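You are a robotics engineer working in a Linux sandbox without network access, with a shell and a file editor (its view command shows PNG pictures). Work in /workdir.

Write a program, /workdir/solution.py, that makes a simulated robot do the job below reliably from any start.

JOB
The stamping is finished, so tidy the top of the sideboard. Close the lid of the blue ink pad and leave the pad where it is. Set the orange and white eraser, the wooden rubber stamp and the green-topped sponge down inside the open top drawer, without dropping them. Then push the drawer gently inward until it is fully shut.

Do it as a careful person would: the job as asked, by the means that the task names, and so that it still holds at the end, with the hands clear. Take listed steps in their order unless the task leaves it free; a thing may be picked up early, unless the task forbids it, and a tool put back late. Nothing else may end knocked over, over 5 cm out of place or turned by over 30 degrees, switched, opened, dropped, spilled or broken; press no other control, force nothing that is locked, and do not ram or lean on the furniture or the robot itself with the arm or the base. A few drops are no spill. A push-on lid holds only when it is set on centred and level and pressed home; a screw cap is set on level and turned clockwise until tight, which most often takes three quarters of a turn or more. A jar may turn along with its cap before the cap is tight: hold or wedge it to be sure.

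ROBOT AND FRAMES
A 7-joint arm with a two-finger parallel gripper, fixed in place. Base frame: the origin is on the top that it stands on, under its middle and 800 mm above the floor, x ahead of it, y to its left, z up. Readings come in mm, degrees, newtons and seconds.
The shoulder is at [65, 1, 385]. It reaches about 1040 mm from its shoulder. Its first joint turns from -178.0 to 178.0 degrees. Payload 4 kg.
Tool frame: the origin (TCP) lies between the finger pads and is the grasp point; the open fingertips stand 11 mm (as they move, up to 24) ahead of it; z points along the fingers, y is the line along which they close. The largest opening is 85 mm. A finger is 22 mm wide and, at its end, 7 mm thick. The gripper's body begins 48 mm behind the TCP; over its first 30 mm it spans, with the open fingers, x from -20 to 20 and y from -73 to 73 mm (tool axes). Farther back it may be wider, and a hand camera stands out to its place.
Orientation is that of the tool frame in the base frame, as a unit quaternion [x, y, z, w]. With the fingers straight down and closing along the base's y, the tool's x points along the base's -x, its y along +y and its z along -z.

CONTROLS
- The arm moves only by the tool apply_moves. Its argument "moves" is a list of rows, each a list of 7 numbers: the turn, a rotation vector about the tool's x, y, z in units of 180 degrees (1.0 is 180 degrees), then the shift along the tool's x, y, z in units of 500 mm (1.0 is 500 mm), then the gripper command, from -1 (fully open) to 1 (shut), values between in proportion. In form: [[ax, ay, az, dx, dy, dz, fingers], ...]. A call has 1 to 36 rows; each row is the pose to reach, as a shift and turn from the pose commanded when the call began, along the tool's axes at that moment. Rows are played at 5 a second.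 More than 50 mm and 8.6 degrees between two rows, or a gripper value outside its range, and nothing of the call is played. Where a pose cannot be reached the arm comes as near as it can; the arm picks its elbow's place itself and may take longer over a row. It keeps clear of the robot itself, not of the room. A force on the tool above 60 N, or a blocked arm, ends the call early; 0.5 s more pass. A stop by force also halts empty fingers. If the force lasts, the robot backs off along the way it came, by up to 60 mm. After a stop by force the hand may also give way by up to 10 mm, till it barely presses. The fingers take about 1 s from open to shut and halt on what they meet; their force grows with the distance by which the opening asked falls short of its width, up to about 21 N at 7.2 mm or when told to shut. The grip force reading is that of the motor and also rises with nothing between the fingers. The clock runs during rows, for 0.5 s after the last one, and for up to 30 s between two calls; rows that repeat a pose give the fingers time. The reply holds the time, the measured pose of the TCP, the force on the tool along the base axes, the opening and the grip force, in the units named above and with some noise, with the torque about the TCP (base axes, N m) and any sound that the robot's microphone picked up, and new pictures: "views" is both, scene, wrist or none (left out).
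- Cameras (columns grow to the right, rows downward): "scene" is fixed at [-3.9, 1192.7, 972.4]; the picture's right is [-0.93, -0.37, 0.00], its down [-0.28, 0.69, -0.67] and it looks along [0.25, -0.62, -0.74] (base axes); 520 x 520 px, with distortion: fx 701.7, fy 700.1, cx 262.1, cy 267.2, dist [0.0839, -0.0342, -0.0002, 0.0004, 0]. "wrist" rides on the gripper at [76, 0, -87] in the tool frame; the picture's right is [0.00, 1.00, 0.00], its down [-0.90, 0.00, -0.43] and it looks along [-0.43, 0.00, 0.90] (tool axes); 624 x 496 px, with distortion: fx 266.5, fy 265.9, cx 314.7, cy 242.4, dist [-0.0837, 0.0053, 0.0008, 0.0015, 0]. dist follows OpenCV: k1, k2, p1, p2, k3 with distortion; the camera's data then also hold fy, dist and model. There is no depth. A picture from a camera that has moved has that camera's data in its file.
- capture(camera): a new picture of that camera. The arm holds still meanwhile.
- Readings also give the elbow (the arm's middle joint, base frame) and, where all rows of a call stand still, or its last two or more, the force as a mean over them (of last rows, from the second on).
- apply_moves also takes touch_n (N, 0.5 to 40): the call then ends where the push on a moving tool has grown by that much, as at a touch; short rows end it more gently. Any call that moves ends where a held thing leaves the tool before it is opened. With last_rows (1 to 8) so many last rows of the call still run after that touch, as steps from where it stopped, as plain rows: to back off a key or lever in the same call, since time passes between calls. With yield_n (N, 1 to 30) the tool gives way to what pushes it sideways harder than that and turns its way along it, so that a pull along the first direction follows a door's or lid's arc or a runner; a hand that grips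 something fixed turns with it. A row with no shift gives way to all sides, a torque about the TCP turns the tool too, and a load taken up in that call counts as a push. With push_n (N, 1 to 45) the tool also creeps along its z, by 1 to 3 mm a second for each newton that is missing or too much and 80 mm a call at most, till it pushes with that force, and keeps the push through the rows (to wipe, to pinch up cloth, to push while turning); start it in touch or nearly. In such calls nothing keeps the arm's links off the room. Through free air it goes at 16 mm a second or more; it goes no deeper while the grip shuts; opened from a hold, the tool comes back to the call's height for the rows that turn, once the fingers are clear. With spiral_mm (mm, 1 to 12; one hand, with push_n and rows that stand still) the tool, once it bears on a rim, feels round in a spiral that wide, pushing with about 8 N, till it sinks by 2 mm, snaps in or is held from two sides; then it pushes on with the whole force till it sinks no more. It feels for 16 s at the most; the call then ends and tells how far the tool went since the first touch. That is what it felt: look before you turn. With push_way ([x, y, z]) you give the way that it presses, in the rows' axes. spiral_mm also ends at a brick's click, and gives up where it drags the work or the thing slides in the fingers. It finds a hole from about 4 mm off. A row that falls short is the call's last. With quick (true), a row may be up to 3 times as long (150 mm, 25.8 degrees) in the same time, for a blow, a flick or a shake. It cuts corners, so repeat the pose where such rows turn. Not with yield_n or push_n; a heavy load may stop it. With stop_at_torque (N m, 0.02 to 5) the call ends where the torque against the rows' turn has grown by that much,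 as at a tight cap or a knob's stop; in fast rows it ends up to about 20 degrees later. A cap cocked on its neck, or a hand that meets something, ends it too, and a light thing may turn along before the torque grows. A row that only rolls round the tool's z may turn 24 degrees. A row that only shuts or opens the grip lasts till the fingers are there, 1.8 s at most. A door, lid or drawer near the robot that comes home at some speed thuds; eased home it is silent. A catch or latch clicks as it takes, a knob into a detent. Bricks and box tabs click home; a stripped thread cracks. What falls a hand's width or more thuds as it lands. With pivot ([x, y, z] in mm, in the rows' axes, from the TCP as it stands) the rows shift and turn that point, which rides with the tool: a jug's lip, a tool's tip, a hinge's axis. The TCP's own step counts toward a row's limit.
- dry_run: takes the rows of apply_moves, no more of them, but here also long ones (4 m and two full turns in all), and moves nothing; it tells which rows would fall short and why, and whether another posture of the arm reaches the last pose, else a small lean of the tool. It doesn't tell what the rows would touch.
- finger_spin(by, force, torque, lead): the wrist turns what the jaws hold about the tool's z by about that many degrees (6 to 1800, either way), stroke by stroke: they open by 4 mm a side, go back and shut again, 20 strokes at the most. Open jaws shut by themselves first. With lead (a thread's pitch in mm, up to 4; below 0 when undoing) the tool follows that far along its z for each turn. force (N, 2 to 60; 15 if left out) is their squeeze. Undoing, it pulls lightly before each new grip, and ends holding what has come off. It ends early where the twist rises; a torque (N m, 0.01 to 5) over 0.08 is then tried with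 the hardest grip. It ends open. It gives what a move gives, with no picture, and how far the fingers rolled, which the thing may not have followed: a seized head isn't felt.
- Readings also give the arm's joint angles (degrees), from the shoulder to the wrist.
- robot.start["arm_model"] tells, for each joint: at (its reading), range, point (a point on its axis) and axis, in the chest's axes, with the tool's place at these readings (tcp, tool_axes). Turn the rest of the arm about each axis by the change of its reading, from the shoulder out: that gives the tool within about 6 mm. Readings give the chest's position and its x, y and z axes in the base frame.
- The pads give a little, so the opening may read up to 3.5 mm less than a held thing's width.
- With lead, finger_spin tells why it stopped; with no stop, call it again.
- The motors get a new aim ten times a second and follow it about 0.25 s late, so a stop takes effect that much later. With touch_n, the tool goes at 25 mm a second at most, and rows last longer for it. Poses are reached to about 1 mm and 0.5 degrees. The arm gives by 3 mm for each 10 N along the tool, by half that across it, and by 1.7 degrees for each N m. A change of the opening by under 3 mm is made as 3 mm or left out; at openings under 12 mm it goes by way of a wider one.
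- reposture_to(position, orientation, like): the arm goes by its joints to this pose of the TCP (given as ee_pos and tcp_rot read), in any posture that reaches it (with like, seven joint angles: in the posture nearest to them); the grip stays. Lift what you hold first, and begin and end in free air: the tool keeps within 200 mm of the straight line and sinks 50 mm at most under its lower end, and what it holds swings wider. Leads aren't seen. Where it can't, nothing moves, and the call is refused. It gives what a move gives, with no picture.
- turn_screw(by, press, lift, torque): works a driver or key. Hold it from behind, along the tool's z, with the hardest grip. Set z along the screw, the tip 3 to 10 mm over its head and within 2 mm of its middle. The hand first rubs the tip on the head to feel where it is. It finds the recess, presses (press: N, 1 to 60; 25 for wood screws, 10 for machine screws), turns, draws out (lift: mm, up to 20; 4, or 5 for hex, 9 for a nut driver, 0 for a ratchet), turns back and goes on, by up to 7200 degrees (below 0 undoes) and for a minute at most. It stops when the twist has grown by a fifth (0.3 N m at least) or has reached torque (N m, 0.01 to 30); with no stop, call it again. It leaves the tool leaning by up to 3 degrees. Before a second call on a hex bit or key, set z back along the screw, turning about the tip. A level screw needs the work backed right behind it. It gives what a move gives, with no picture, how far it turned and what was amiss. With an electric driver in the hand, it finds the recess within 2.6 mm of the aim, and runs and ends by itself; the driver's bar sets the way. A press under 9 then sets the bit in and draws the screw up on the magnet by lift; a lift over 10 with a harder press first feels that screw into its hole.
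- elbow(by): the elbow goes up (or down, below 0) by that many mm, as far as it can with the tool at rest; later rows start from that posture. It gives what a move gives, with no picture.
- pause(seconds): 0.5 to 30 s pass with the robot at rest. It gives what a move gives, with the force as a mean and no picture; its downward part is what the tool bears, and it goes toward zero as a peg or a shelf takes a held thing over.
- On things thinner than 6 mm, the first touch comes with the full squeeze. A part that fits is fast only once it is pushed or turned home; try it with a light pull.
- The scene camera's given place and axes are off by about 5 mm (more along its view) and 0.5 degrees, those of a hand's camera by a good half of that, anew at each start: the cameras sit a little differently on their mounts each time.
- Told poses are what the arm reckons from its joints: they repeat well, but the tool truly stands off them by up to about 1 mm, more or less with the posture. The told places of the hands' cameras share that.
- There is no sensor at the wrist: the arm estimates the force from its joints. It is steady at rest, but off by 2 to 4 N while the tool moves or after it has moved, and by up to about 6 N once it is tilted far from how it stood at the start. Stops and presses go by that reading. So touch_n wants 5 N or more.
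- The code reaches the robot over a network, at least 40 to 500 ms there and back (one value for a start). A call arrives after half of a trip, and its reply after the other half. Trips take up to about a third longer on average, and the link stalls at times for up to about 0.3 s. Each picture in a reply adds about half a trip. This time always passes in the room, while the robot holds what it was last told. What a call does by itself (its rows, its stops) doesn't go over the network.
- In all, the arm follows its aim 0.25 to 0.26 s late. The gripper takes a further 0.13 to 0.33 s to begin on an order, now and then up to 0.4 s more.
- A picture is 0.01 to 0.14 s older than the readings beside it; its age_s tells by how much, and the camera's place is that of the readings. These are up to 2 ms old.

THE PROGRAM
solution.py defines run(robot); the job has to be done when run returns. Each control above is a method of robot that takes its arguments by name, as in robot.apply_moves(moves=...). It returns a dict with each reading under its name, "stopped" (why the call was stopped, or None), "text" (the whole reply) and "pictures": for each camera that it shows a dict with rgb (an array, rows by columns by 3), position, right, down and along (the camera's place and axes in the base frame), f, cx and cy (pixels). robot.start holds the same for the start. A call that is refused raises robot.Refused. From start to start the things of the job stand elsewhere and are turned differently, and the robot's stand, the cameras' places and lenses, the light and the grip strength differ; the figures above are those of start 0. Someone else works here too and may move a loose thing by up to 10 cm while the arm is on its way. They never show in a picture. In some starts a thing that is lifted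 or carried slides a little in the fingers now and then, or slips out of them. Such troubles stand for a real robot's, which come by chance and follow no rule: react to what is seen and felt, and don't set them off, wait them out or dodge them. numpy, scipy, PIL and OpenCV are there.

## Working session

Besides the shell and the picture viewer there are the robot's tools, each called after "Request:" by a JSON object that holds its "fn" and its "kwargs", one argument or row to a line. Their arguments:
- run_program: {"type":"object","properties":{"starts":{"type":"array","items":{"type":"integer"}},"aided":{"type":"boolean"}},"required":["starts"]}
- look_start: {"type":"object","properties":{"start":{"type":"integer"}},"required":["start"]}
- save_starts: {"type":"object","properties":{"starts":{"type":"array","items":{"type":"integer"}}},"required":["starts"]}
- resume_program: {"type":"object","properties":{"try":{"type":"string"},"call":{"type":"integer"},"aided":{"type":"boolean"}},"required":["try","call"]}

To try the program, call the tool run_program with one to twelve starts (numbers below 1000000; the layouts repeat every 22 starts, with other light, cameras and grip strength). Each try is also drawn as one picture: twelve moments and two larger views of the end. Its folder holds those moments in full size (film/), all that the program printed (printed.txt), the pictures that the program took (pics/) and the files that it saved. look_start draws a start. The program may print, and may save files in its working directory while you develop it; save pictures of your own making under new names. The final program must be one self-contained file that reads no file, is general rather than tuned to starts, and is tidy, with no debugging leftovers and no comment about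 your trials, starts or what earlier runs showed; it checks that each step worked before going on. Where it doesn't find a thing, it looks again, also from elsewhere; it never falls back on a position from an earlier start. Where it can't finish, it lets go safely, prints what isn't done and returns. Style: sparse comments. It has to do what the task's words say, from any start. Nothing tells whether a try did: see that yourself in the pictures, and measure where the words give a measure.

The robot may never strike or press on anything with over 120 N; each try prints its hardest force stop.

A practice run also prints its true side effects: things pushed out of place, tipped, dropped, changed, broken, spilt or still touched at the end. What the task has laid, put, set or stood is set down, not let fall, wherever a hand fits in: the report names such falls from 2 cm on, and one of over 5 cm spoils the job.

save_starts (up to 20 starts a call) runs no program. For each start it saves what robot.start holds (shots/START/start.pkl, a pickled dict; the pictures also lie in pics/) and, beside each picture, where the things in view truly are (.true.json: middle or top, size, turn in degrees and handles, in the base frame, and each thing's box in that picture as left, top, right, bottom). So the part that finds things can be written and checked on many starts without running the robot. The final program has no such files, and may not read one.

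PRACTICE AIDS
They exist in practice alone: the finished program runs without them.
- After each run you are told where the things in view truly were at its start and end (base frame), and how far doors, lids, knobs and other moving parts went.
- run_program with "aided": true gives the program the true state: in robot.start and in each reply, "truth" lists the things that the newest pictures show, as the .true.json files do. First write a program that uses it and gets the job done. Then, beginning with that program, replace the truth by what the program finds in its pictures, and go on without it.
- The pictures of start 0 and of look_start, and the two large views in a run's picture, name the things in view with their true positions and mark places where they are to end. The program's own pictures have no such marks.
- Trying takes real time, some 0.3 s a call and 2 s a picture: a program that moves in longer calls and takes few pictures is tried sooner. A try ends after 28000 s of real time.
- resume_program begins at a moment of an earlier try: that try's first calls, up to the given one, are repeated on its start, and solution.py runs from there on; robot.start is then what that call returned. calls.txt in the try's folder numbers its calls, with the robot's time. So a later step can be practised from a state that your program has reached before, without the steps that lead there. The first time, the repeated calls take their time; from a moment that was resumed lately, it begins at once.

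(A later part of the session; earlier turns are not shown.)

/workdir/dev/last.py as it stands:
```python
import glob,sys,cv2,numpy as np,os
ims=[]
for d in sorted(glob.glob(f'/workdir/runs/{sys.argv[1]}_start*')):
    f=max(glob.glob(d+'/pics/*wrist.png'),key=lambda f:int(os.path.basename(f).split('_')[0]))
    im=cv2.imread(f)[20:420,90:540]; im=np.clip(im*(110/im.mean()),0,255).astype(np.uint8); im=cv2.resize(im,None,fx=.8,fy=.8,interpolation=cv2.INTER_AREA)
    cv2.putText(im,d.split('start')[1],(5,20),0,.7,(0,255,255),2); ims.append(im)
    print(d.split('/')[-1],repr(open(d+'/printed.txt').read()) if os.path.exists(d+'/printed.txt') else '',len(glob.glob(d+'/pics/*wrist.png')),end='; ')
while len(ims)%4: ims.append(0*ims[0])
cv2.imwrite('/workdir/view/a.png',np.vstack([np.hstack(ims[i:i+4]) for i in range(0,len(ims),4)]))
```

View /workdir/view/a.png

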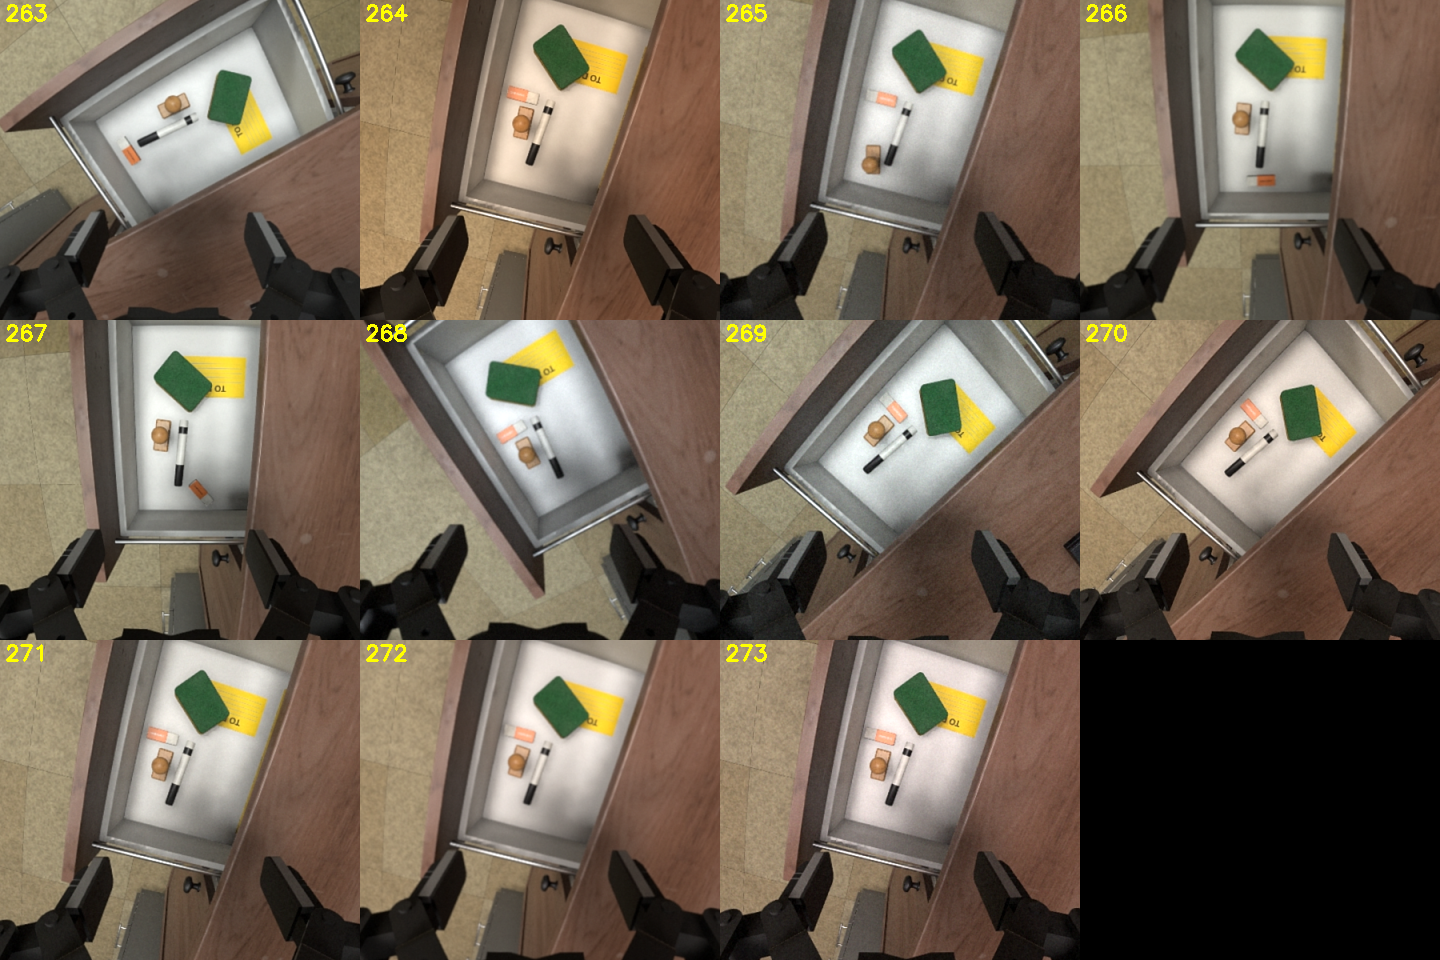

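View /workdir/runs/037_start270/film.png

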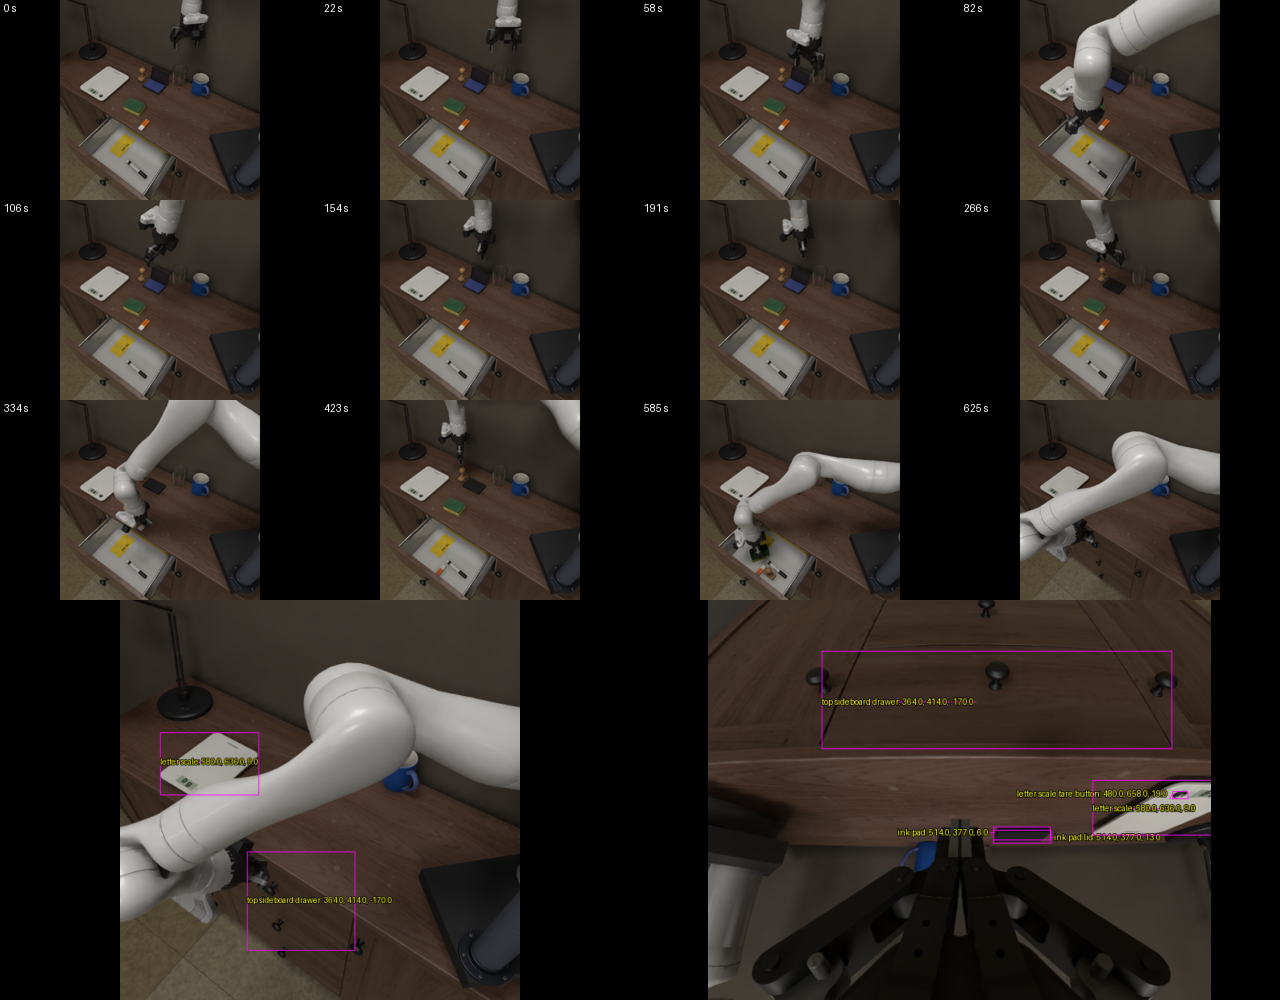

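Request:
{"fn": "run_program", "kwargs": {
  "starts": [274,275,276,277,278,279,280,281,282,283,284]
}}

```text
start 274: the program ran to its end; ended at 310 s after 144 calls; force stops 0; side effects: none; picture: runs/038_start274/film.png
truly, at the start (base frame, mm): ink pad lid middle [575.0, 371.0, 40.0], turned to 110.2 degrees (shut 0.0, open 180.0); eraser middle [299.0, 145.0, 6.0], turned 148.0 degrees; top sideboard drawer inside top [285.0, 493.0, -224.0], turned -135.0 degrees; rubber stamp middle [446.0, 490.0, 39.0], turned -166.0 degrees; sponge middle [320.0, 343.0, 16.0]; top sideboard drawer middle [244.0, 534.0, -170.0], slid to 220.0 (shut 0.0, open 308.0); mug middle [445.0, 176.0, 48.0], turned -165.0 degrees; tumbler middle [551.0, 268.0, 46.0], turned -135.0 degrees; ink pad middle [537.0, 409.0, 6.0], turned 135.0 degrees; letter scale tare button middle [515.0, 623.0, 19.0], slid to -0.0 (shut 0.0, open 2.0)
truly, at the end (base frame, mm): ink pad lid middle [537.0, 410.0, 13.0], turned to -0.0 degrees (shut 0.0, open 180.0); top sideboard drawer middle [399.0, 378.0, -170.0], slid to -0.0 (shut 0.0, open 308.0); letter scale tare button middle [515.0, 623.0, 19.0], slid to -0.0 (shut 0.0, open 2.0); ink pad middle [537.0, 410.0, 6.0], turned 135.0 degrees; letter scale middle [615.0, 601.0, 9.0], turned -135.0 degrees; tumbler middle [551.0, 268.0, 46.0], turned -135.0 degrees; mug middle [445.0, 176.0, 48.0], turned -165.0 degrees
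truly, parts that move: ink pad lid turns from 0 (shut) to 180 (open) degrees: 110.2 at the start, -0 to 110.2 on the way, -0 at the end; top sideboard drawer slides from 0 (shut) to 308 (open) mm: 220 at the start, -0 to 220 on the way, -0 at the end; letter scale tare button slides from 0 (shut) to 2 (open) mm: -0 at the start, -0 to -0 on the way, -0 at the end; middle sideboard drawer slides from 0 (shut) to 308 (open) mm: 0 at the start, 0 to 0 on the way, 0 at the end; left sideboard door turns from 0 (shut) to 108 (open) degrees: 0 at the start, 0 to 0 on the way, 0 at the end

start 275: the program ran to its end; ended at 369 s after 156 calls; force stops 0; side effects: none; picture: runs/038_start275/film.png
truly, at the start (base frame, mm): ink pad lid middle [583.0, 308.0, 40.0], turned to 110.2 degrees (shut 0.0, open 180.0); eraser middle [259.0, 235.0, 6.0], turned 168.0 degrees; top sideboard drawer inside top [285.0, 493.0, -224.0], turned -135.0 degrees; rubber stamp middle [480.0, 505.0, 39.0], turned -32.0 degrees; sponge middle [369.0, 436.0, 16.0]; top sideboard drawer middle [244.0, 534.0, -170.0], slid to 220.0 (shut 0.0, open 308.0); ink pad middle [545.0, 346.0, 6.0], turned 135.0 degrees; mug middle [454.0, 113.0, 48.0], turned -165.0 degrees; letter scale tare button middle [516.0, 623.0, 19.0], slid to -0.0 (shut 0.0, open 2.0); tumbler middle [559.0, 204.0, 46.0], turned -135.0 degrees
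truly, at the end (base frame, mm): ink pad lid middle [546.0, 346.0, 13.0], turned to -0.0 degrees (shut 0.0, open 180.0); top sideboard drawer middle [400.0, 378.0, -170.0], slid to -0.0 (shut 0.0, open 308.0); letter scale tare button middle [516.0, 623.0, 19.0], slid to -0.0 (shut 0.0, open 2.0); ink pad middle [546.0, 346.0, 6.0], turned 135.0 degrees; letter scale middle [615.0, 601.0, 9.0], turned -135.0 degrees
truly, parts that move: ink pad lid turns from 0 (shut) to 180 (open) degrees: 110.2 at the start, -0 to 110.2 on the way, -0 at the end; top sideboard drawer slides from 0 (shut) to 308 (open) mm: 220 at the start, -0 to 220 on the way, -0 at the end; letter scale tare button slides from 0 (shut) to 2 (open) mm: -0 at the start, -0 to -0 on the way, -0 at the end; middle sideboard drawer slides from 0 (shut) to 308 (open) mm: 0 at the start, 0 to 0 on the way, 0 at the end; desk lamp switch slides from 0 (shut) to 2 (open) mm: -0 at the start, -0 to -0 on the way, -0 at the end; left sideboard door turns from 0 (shut) to 108 (open) degrees: 0 at the start, 0 to 0 on the way, 0 at the end

start 276: the program ran to its end; ended at 284 s after 132 calls; force stops 0; side effects: none; picture: runs/038_start276/film.png
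truly, at the start (base frame, mm): ink pad lid middle [477.0, -144.0, 40.0], turned to 110.2 degrees (shut 0.0, open 180.0); eraser middle [273.0, -7.0, 6.0], turned -3.0 degrees; top sideboard drawer inside top [550.0, 147.0, -224.0], turned 180.0 degrees; rubber stamp middle [681.0, -121.0, 39.0], turned 97.0 degrees; sponge middle [548.0, 25.0, 16.0]; top sideboard drawer middle [550.0, 205.0, -170.0], slid to 220.0 (shut 0.0, open 308.0); ink pad middle [477.0, -90.0, 6.0], turned 90.0 degrees; tumbler middle [387.0, -200.0, 46.0], turned 180.0 degrees; mug middle [247.0, -190.0, 48.0], turned 150.0 degrees; letter scale tare button middle [805.0, 76.0, 19.0], slid to -0.0 (shut 0.0, open 2.0); letter scale middle [860.0, -10.0, 9.0], turned 180.0 degrees
truly, at the end (base frame, mm): ink pad lid middle [477.0, -90.0, 13.0], turned to -0.0 degrees (shut 0.0, open 180.0); top sideboard drawer middle [550.0, -15.0, -170.0], slid to -0.0 (shut 0.0, open 308.0); letter scale tare button middle [805.0, 76.0, 19.0], slid to -0.0 (shut 0.0, open 2.0); ink pad middle [477.0, -90.0, 6.0], turned 90.0 degrees; letter scale middle [860.0, -10.0, 9.0], turned 180.0 degrees; tumbler middle [387.0, -200.0, 46.0], turned 180.0 degrees
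truly, parts that move: ink pad lid turns from 0 (shut) to 180 (open) degrees: 110.2 at the start, -0 to 110.2 on the way, -0 at the end; top sideboard drawer slides from 0 (shut) to 308 (open) mm: 220 at the start, -0 to 220 on the way, -0 at the end; letter scale tare button slides from 0 (shut) to 2 (open) mm: -0 at the start, -0 to -0 on the way, -0 at the end; left sideboard door turns from 0 (shut) to 108 (open) degrees: 0 at the start, 0 to 0 on the way, 0 at the end

start 277: the program ran to its end; ended at 283 s after 143 calls; force stops 0; side effects: none; picture: runs/038_start277/film.png
truly, at the start (base frame, mm): ink pad lid middle [222.0, -426.0, 40.0], turned to 110.2 degrees (shut 0.0, open 180.0); eraser middle [313.0, -156.0, 6.0], turned -58.0 degrees; top sideboard drawer inside top [458.0, -249.0, -224.0], turned 135.0 degrees; rubber stamp middle [362.0, -356.0, 39.0], turned 159.0 degrees; sponge middle [261.0, -248.0, 16.0]; top sideboard drawer middle [499.0, -208.0, -170.0], slid to 220.0 (shut 0.0, open 308.0)
truly, at the end (base frame, mm): ink pad lid middle [261.0, -387.0, 13.0], turned to -0.0 degrees (shut 0.0, open 180.0); top sideboard drawer middle [343.0, -364.0, -170.0], slid to -0.0 (shut 0.0, open 308.0); letter scale tare button middle [588.0, -480.0, 19.0], slid to -0.0 (shut 0.0, open 2.0); ink pad middle [261.0, -387.0, 6.0], turned 45.0 degrees; letter scale middle [566.0, -580.0, 9.0], turned 135.0 degrees; tumbler middle [119.0, -402.0, 46.0], turned 135.0 degrees
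truly, parts that move: ink pad lid turns from 0 (shut) to 180 (open) degrees: 110.2 at the start, -0 to 110.2 on the way, -0 at the end; top sideboard drawer slides from 0 (shut) to 308 (open) mm: 220 at the start, -0 to 220 on the way, -0 at the end; letter scale tare button slides from 0 (shut) to 2 (open) mm: -0 at the start, -0 to -0 on the way, -0 at the end; middle sideboard drawer slides from 0 (shut) to 308 (open) mm: 0 at the start, 0 to 0 on the way, 0 at the end; left sideboard door turns from 0 (shut) to 108 (open) degrees: 0 at the start, 0 to 0 on the way, 0 at the end

start 278: the program ran to its end; ended at 330 s after 157 calls; force stops 0; side effects: none; picture: runs/038_start278/film.png
truly, at the start (base frame, mm): ink pad lid middle [407.0, 274.0, 40.0], turned to 110.2 degrees (shut 0.0, open 180.0); eraser middle [13.0, 245.0, 6.0], turned 37.0 degrees; top sideboard drawer inside top [214.0, 493.0, -224.0], turned -135.0 degrees; rubber stamp middle [282.0, 388.0, 39.0], turned -147.0 degrees; sponge middle [233.0, 228.0, 16.0]; top sideboard drawer middle [173.0, 534.0, -170.0], slid to 220.0 (shut 0.0, open 308.0); ink pad middle [368.0, 312.0, 6.0], turned 135.0 degrees; tumbler middle [383.0, 170.0, 46.0], turned -135.0 degrees; mug middle [277.0, 79.0, 48.0], turned -165.0 degrees; letter scale middle [544.0, 601.0, 9.0], turned -135.0 degrees; letter scale tare button middle [445.0, 623.0, 19.0], slid to -0.0 (shut 0.0, open 2.0)
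truly, at the end (base frame, mm): ink pad lid middle [368.0, 312.0, 13.0], turned to -0.0 degrees (shut 0.0, open 180.0); top sideboard drawer middle [329.0, 378.0, -170.0], slid to -0.0 (shut 0.0, open 308.0); letter scale tare button middle [445.0, 623.0, 19.0], slid to -0.0 (shut 0.0, open 2.0); ink pad middle [368.0, 312.0, 6.0], turned 135.0 degrees; letter scale middle [544.0, 601.0, 9.0], turned -135.0 degrees; tumbler middle [383.0, 170.0, 46.0], turned -135.0 degrees
truly, parts that move: ink pad lid turns from 0 (shut) to 180 (open) degrees: 110.2 at the start, -0 to 110.2 on the way, -0 at the end; top sideboard drawer slides from 0 (shut) to 308 (open) mm: 220 at the start, -0 to 220 on the way, -0 at the end; letter scale tare button slides from 0 (shut) to 2 (open) mm: -0 at the start, -0 to -0 on the way, -0 at the end; middle sideboard drawer slides from 0 (shut) to 308 (open) mm: 0 at the start, 0 to 0 on the way, 0 at the end; right sideboard door turns from 0 (shut) to 108 (open) degrees: 0 at the start, 0 to 0 on the way, 0 at the end; left sideboard door turns from 0 (shut) to 108 (open) degrees: 0 at the start, 0 to 0 on the way, 0 at the end

start 279: the program ran to its end; ended at 299 s after 134 calls; force stops 0; side effects: none; picture: runs/038_start279/film.png
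truly, at the start (base frame, mm): ink pad lid middle [304.0, -587.0, 40.0], turned to 110.2 degrees (shut 0.0, open 180.0); eraser middle [217.0, -185.0, 6.0], turned 54.0 degrees; top sideboard drawer inside top [493.0, -285.0, -224.0], turned 135.0 degrees; rubber stamp middle [546.0, -438.0, 39.0], turned -158.0 degrees; sponge middle [416.0, -383.0, 16.0]; top sideboard drawer middle [534.0, -244.0, -170.0], slid to 220.0 (shut 0.0, open 308.0); letter scale tare button middle [623.0, -515.0, 19.0], slid to -0.0 (shut 0.0, open 2.0); ink pad middle [342.0, -549.0, 6.0], turned 45.0 degrees; letter scale middle [601.0, -615.0, 9.0], turned 135.0 degrees; marker pen middle [500.0, -202.0, -216.0], turned -140.0 degrees; marker pen cap middle [467.0, -163.0, -216.0], turned -140.0 degrees; tumbler middle [201.0, -563.0, 46.0], turned 135.0 degrees; mug middle [109.0, -457.0, 48.0], turned 105.0 degrees; ruler middle [417.0, -361.0, -223.0], turned 135.0 degrees
truly, at the end (base frame, mm): ink pad lid middle [342.0, -549.0, 13.0], turned to -0.0 degrees (shut 0.0, open 180.0); top sideboard drawer middle [378.0, -399.0, -170.0], slid to 0.0 (shut 0.0, open 308.0); letter scale tare button middle [623.0, -515.0, 19.0], slid to -0.0 (shut 0.0, open 2.0); ink pad middle [342.0, -549.0, 6.0], turned 45.0 degrees; letter scale middle [601.0, -615.0, 9.0], turned 135.0 degrees
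truly, parts that move: ink pad lid turns from 0 (shut) to 180 (open) degrees: 110.2 at the start, -0 to 110.2 on the way, -0 at the end; top sideboard drawer slides from 0 (shut) to 308 (open) mm: 220 at the start, -0 to 220 on the way, 0 at the end; letter scale tare button slides from 0 (shut) to 2 (open) mm: -0 at the start, -0 to -0 on the way, -0 at the end; middle sideboard drawer slides from 0 (shut) to 308 (open) mm: 0 at the start, 0 to 0 on the way, 0 at the end; left sideboard door turns from 0 (shut) to 108 (open) degrees: 0 at the start, 0 to 0 on the way, 0 at the end

start 280: the program ran to its end; ended at 268 s after 139 calls; force stops 0; side effects: none; picture: runs/038_start280/film.png
truly, at the start (base frame, mm): ink pad lid middle [490.0, -94.0, 40.0], turned to 110.2 degrees (shut 0.0, open 180.0); eraser middle [179.0, 30.0, 6.0], turned 90.0 degrees; top sideboard drawer inside top [550.0, 197.0, -224.0], turned 180.0 degrees; rubber stamp middle [389.0, 40.0, 39.0], turned -116.0 degrees; sponge middle [614.0, -6.0, 16.0]; top sideboard drawer middle [550.0, 255.0, -170.0], slid to 220.0 (shut 0.0, open 308.0); ink pad middle [490.0, -40.0, 6.0], turned 90.0 degrees; tumbler middle [400.0, -150.0, 46.0], turned 180.0 degrees; mug middle [260.0, -140.0, 48.0], turned 150.0 degrees; marker pen cap middle [445.0, 265.0, -216.0], turned -95.0 degrees
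truly, at the end (base frame, mm): ink pad lid middle [490.0, -40.0, 13.0], turned to -0.0 degrees (shut 0.0, open 180.0); top sideboard drawer middle [550.0, 35.0, -170.0], slid to -0.0 (shut 0.0, open 308.0); letter scale tare button middle [805.0, 126.0, 19.0], slid to -0.0 (shut 0.0, open 2.0); ink pad middle [490.0, -40.0, 6.0], turned 90.0 degrees; letter scale middle [860.0, 40.0, 9.0], turned 180.0 degrees; tumbler middle [400.0, -150.0, 46.0], turned 180.0 degrees
truly, parts that move: ink pad lid turns from 0 (shut) to 180 (open) degrees: 110.2 at the start, -0 to 110.2 on the way, -0 at the end; top sideboard drawer slides from 0 (shut) to 308 (open) mm: 220 at the start, -0 to 220 on the way, -0 at the end; letter scale tare button slides from 0 (shut) to 2 (open) mm: -0 at the start, -0 to -0 on the way, -0 at the end; right sideboard door turns from 0 (shut) to 108 (open) degrees: 0 at the start, 0 to 0 on the way, 0 at the end; middle sideboard drawer slides from 0 (shut) to 308 (open) mm: 0 at the start, 0 to 0 on the way, 0 at the end; left sideboard door turns from 0 (shut) to 108 (open) degrees: 0 at the start, 0 to 0 on the way, 0 at the end

start 281: the program ran to its end; ended at 353 s after 161 calls; force stops 0; side effects: none; picture: runs/038_start281/film.png
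truly, at the start (base frame, mm): ink pad lid middle [630.0, -180.0, 40.0], turned to 110.2 degrees (shut 0.0, open 180.0); eraser middle [285.0, -153.0, 6.0], turned 65.0 degrees; top sideboard drawer inside top [550.0, 147.0, -224.0], turned 180.0 degrees; rubber stamp middle [653.0, 57.0, 39.0], turned -12.0 degrees; sponge middle [474.0, 51.0, 16.0]; top sideboard drawer middle [550.0, 205.0, -170.0], slid to 220.0 (shut 0.0, open 308.0); ink pad middle [630.0, -126.0, 6.0], turned 90.0 degrees; letter scale tare button middle [805.0, 76.0, 19.0], slid to -0.0 (shut 0.0, open 2.0); tumbler middle [540.0, -236.0, 46.0], turned 180.0 degrees; letter scale middle [860.0, -10.0, 9.0], turned 180.0 degrees; mug middle [400.0, -226.0, 48.0], turned 150.0 degrees; ruler middle [550.0, 40.0, -223.0], turned 180.0 degrees
truly, at the end (base frame, mm): ink pad lid middle [630.0, -126.0, 13.0], turned to -0.0 degrees (shut 0.0, open 180.0); top sideboard drawer middle [550.0, -15.0, -170.0], slid to -0.0 (shut 0.0, open 308.0); letter scale tare button middle [805.0, 76.0, 19.0], slid to -0.0 (shut 0.0, open 2.0); ink pad middle [630.0, -126.0, 6.0], turned 90.0 degrees; letter scale middle [860.0, -10.0, 9.0], turned 180.0 degrees; tumbler middle [540.0, -236.0, 46.0], turned 180.0 degrees
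truly, parts that move: ink pad lid turns from 0 (shut) to 180 (open) degrees: 110.2 at the start, -0 to 110.2 on the way, -0 at the end; top sideboard drawer slides from 0 (shut) to 308 (open) mm: 220 at the start, -0 to 220 on the way, -0 at the end; letter scale tare button slides from 0 (shut) to 2 (open) mm: -0 at the start, -0 to -0 on the way, -0 at the end; middle sideboard drawer slides from 0 (shut) to 308 (open) mm: 0 at the start, 0 to 0 on the way, 0 at the end; left sideboard door turns from 0 (shut) to 108 (open) degrees: 0 at the start, 0 to 0 on the way, 0 at the end

start 282: the program ran to its end; ended at 362 s after 152 calls; force stops 0; side effects: none; picture: runs/038_start282/film.png
truly, at the start (base frame, mm): ink pad lid middle [505.0, -144.0, 40.0], turned to 110.2 degrees (shut 0.0, open 180.0); eraser middle [188.0, -26.0, 6.0], turned 56.0 degrees; top sideboard drawer inside top [550.0, 147.0, -224.0], turned 180.0 degrees; rubber stamp middle [506.0, -11.0, 39.0], turned -170.0 degrees; sponge middle [403.0, 65.0, 16.0]; top sideboard drawer middle [550.0, 205.0, -170.0], slid to 220.0 (shut 0.0, open 308.0); tumbler middle [415.0, -200.0, 46.0], turned 180.0 degrees; ink pad middle [505.0, -90.0, 6.0], turned 90.0 degrees; mug middle [274.0, -190.0, 48.0], turned 150.0 degrees
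truly, at the end (base frame, mm): ink pad lid middle [505.0, -90.0, 13.0], turned to -0.0 degrees (shut 0.0, open 180.0); top sideboard drawer middle [550.0, -15.0, -170.0], slid to -0.0 (shut 0.0, open 308.0); letter scale tare button middle [805.0, 76.0, 19.0], slid to -0.0 (shut 0.0, open 2.0); ink pad middle [505.0, -90.0, 6.0], turned 90.0 degrees; letter scale middle [860.0, -10.0, 9.0], turned 180.0 degrees; tumbler middle [415.0, -200.0, 46.0], turned 180.0 degrees
truly, parts that move: ink pad lid turns from 0 (shut) to 180 (open) degrees: 110.2 at the start, -0 to 110.2 on the way, -0 at the end; top sideboard drawer slides from 0 (shut) to 308 (open) mm: 220 at the start, -0 to 220 on the way, -0 at the end; letter scale tare button slides from 0 (shut) to 2 (open) mm: -0 at the start, -0 to -0 on the way, -0 at the end; right sideboard door turns from 0 (shut) to 108 (open) degrees: 0 at the start, 0 to 0 on the way, 0 at the end; middle sideboard drawer slides from 0 (shut) to 308 (open) mm: 0 at the start, 0 to 0 on the way, 0 at the end; left sideboard door turns from 0 (shut) to 108 (open) degrees: 0 at the start, 0 to 0 on the way, 0 at the end

start 283: the program ran to its end; ended at 306 s after 142 calls; force stops 0; side effects: none; picture: runs/038_start283/film.png
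truly, at the start (base frame, mm): ink pad lid middle [505.0, -144.0, 40.0], turned to 110.2 degrees (shut 0.0, open 180.0); eraser middle [238.0, -74.0, 6.0], turned 168.0 degrees; top sideboard drawer inside top [550.0, 147.0, -224.0], turned 180.0 degrees; rubber stamp middle [537.0, -181.0, 39.0], turned 89.0 degrees; sponge middle [381.0, -57.0, 16.0]; top sideboard drawer middle [550.0, 205.0, -170.0], slid to 220.0 (shut 0.0, open 308.0); ink pad middle [505.0, -90.0, 6.0], turned 90.0 degrees; tumbler middle [415.0, -200.0, 46.0], turned 180.0 degrees; letter scale tare button middle [805.0, 76.0, 19.0], slid to -0.0 (shut 0.0, open 2.0); letter scale middle [860.0, -10.0, 9.0], turned 180.0 degrees; mug middle [275.0, -190.0, 48.0], turned 150.0 degrees
truly, at the end (base frame, mm): ink pad lid middle [505.0, -90.0, 13.0], turned to -0.0 degrees (shut 0.0, open 180.0); top sideboard drawer middle [550.0, -15.0, -170.0], slid to -0.0 (shut 0.0, open 308.0); letter scale tare button middle [805.0, 76.0, 19.0], slid to -0.0 (shut 0.0, open 2.0); ink pad middle [505.0, -90.0, 6.0], turned 90.0 degrees; letter scale middle [860.0, -10.0, 9.0], turned 180.0 degrees; tumbler middle [415.0, -200.0, 46.0], turned 180.0 degrees
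truly, parts that move: ink pad lid turns from 0 (shut) to 180 (open) degrees: 110.2 at the start, -0 to 110.2 on the way, -0 at the end; top sideboard drawer slides from 0 (shut) to 308 (open) mm: 220 at the start, -0 to 220 on the way, -0 at the end; letter scale tare button slides from 0 (shut) to 2 (open) mm: -0 at the start, -0 to -0 on the way, -0 at the end; middle sideboard drawer slides from 0 (shut) to 308 (open) mm: 0 at the start, 0 to 0 on the way, 0 at the end; left sideboard door turns from 0 (shut) to 108 (open) degrees: 0 at the start, 0 to 0 on the way, 0 at the end

start 284: the program ran to its end; ended at 413 s after 197 calls; force stops 0; side effects: none; picture: runs/038_start284/film.png
truly, at the start (base frame, mm): ink pad lid middle [549.0, 271.0, 40.0], turned to 110.2 degrees (shut 0.0, open 180.0); eraser middle [260.0, 221.0, 6.0], turned -170.0 degrees; top sideboard drawer inside top [249.0, 458.0, -224.0], turned -135.0 degrees; rubber stamp middle [361.0, 291.0, 39.0], turned 155.0 degrees; sponge middle [356.0, 469.0, 16.0]; top sideboard drawer middle [209.0, 499.0, -170.0], slid to 220.0 (shut 0.0, open 308.0); mug middle [419.0, 77.0, 48.0], turned -165.0 degrees; tumbler middle [525.0, 167.0, 46.0], turned -135.0 degrees; ink pad middle [511.0, 309.0, 6.0], turned 135.0 degrees
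truly, at the end (base frame, mm): ink pad lid middle [511.0, 309.0, 13.0], turned to -0.0 degrees (shut 0.0, open 180.0); top sideboard drawer middle [364.0, 343.0, -170.0], slid to -0.0 (shut 0.0, open 308.0); letter scale tare button middle [480.0, 588.0, 19.0], slid to -0.0 (shut 0.0, open 2.0); ink pad middle [511.0, 309.0, 6.0], turned 135.0 degrees; letter scale middle [580.0, 566.0, 9.0], turned -135.0 degrees
truly, parts that move: ink pad lid turns from 0 (shut) to 180 (open) degrees: 110.2 at the start, -0 to 110.2 on the way, -0 at the end; top sideboard drawer slides from 0 (shut) to 308 (open) mm: 220 at the start, -0 to 220 on the way, -0 at the end; letter scale tare button slides from 0 (shut) to 2 (open) mm: -0 at the start, -0 to -0 on the way, -0 at the end; middle sideboard drawer slides from 0 (shut) to 308 (open) mm: 0 at the start, 0 to 0 on the way, 0 at the end; left sideboard door turns from 0 (shut) to 108 (open) degrees: 0 at the start, 0 to 0 on the way, 0 at the end
```

```bash
cd /workdir; python dev/last.py 038; echo; md5sum solution.py; ls runs/038_start274 runs/038_start274/film; grep -il "thud" runs/03[78]*/calls.txt | wc -l; cat > dev/ends.py <<'E'
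import glob,cv2,numpy as np
ims=[]
for d in sorted(glob.glob('/workdir/runs/03[78]_start*')):
    im=cv2.imread(d+'/film.png')[600:1000,700:1215]; im=np.clip(im*(75/im.mean()),0,255).astype(np.uint8); im=cv2.resize(im,None,fx=.5,fy=.5,interpolation=cv2.INTER_AREA)
    cv2.putText(im,d.split('start')[1],(5,16),0,.55,(0,255,255),2); ims.append(im)
while len(ims)%6: ims.append(0*ims[0])
cv2.imwrite('/workdir/view/b.png',np.vstack([np.hstack(ims[i:i+6]) for i in range(0,len(ims),6)]))
E
python dev/ends.py
```

```text
038_start274 '' 21; 038_start275 '' 23; 038_start276 '' 21; 038_start277 '' 21; 038_start278 '' 21; 038_start279 '' 21; 038_start280 '' 21; 038_start281 '' 21; 038_start282 '' 21; 038_start283 '' 21; 038_start284 '' 22; 
8d860c37ad20069cf9e012b6014ac8f6  solution.py
runs/038_start274:
calls.txt
film
film.png
pics
printed.txt
solution.py

runs/038_start274/film:
00_0s.png
01_20s.png
02_43s.png
03_60s.png
04_76s.png
05_94s.png
06_122s.png
07_153s.png
08_182s.png
09_221s.png
10_265s.png
11_310s.png
0
```

View /workdir/view/a.png

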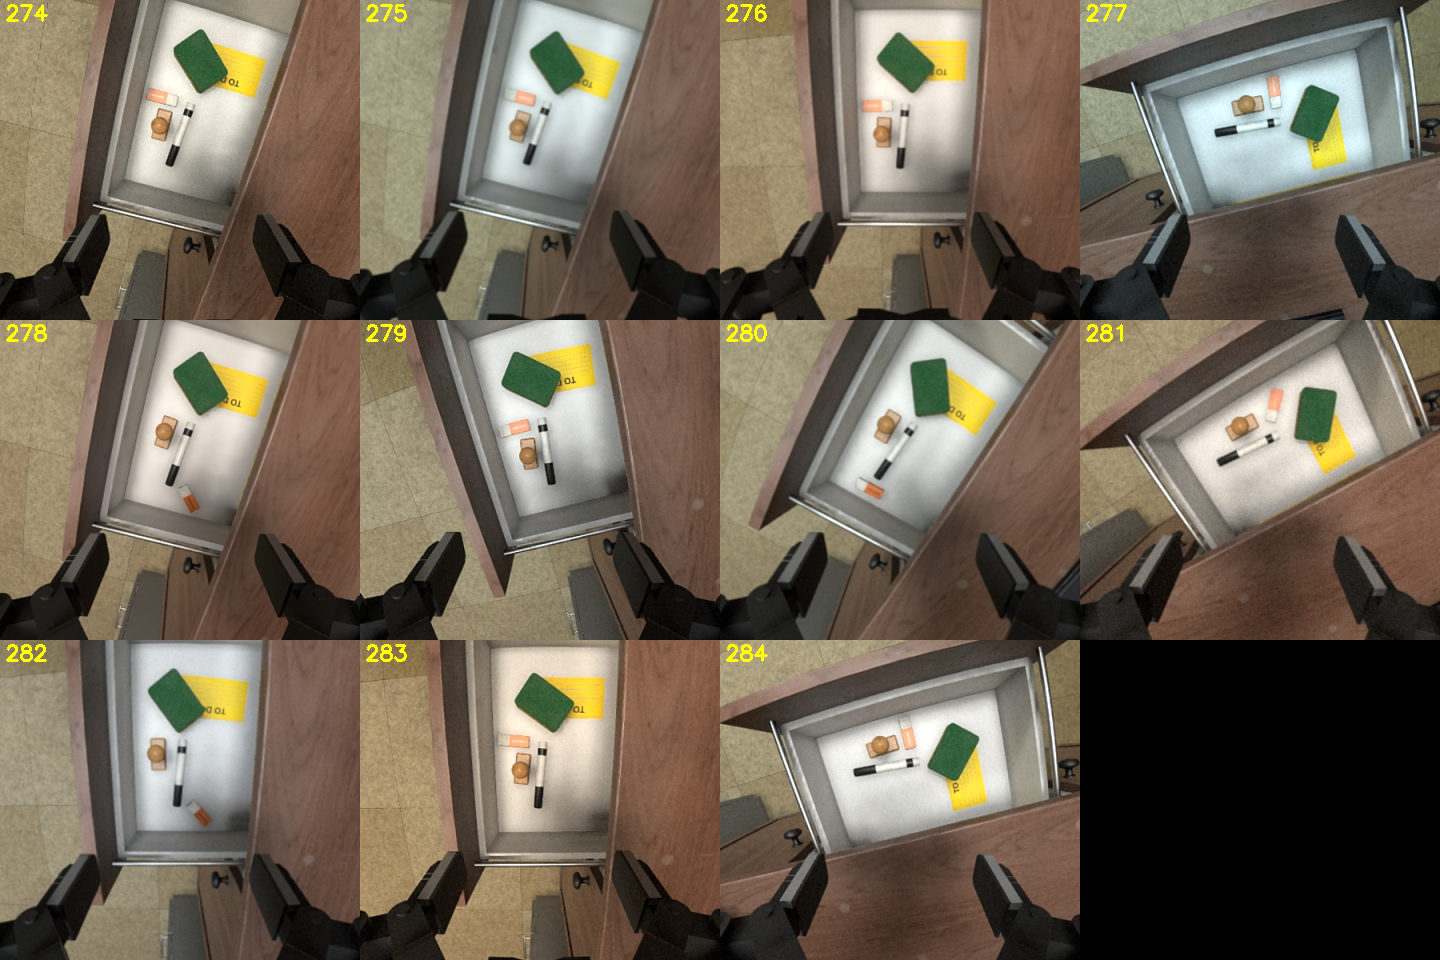

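View /workdir/view/b.png

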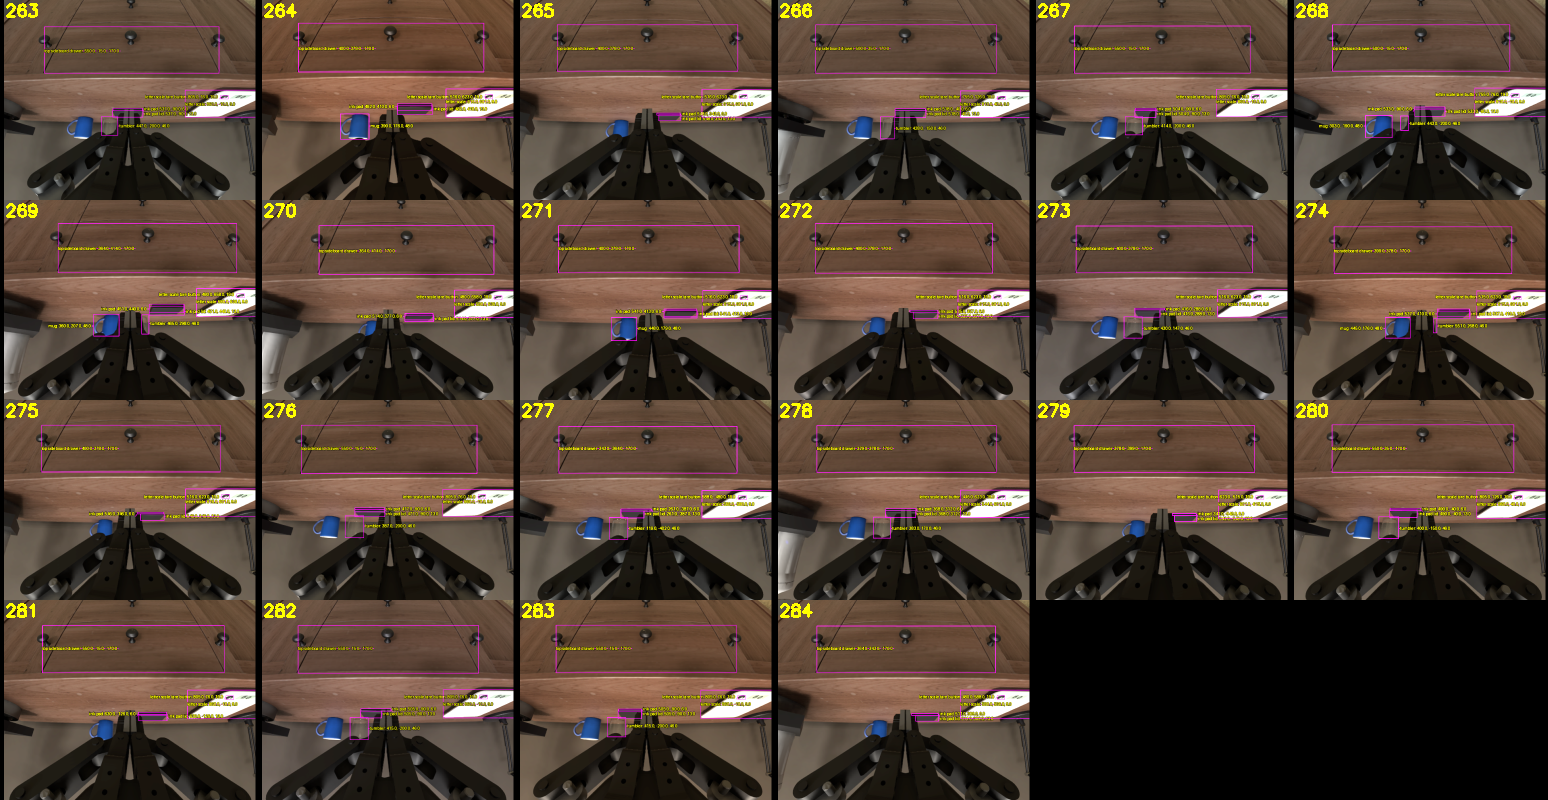

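```bash
cd /workdir; cmp solution.py runs/038_start284/solution.py && cmp solution.py runs/037_start263/solution.py && echo same; grep -n "^import\|^from\|open(\|truth\|# dev\|print(" solution.py; grep -n "#" solution.py | cut -c1-130
```

```text
same
6:import contextlib
7:import functools
8:import itertools
10:import cv2
11:import numpy as np
12:from scipy.spatial.transform import Rotation
1546:        print(f"Nothing is done: {trouble}.")
1556:            print(f"Not done: {step} ({trouble}).")
19:# The sideboard, in its own frame: x along the front edge of the top, from the drawer's middle,
20:# y outward from that edge. The drawer's y values count from the outer face of its front.
124:# The robot's stand is a slab on a round foot, with room for low things under its edges.
155:# ---------------------------------------------------------------- pictures
172:# Scores from -1 to 1, of a = log(red / green), b = log(green / blue) and the log brightness
173:# relative to the sideboard's wood.
355:# ---------------------------------------------------------------- what is in the room
387:# For each thing: its telling colours, the height at which they show, and the ways it can lie.
645:# ---------------------------------------------------------------- planning
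976:# ---------------------------------------------------------------- the arm
1066:# ---------------------------------------------------------------- the job
1081:    # ---- looking
1194:    # ---- moving
1257:    # ---- the lid
1300:    # ---- the three things
1476:    # ---- the drawer
1507:    # ---- setbacks
1549:    # What is left on the top gets a second turn, with the other things out of its way.
```

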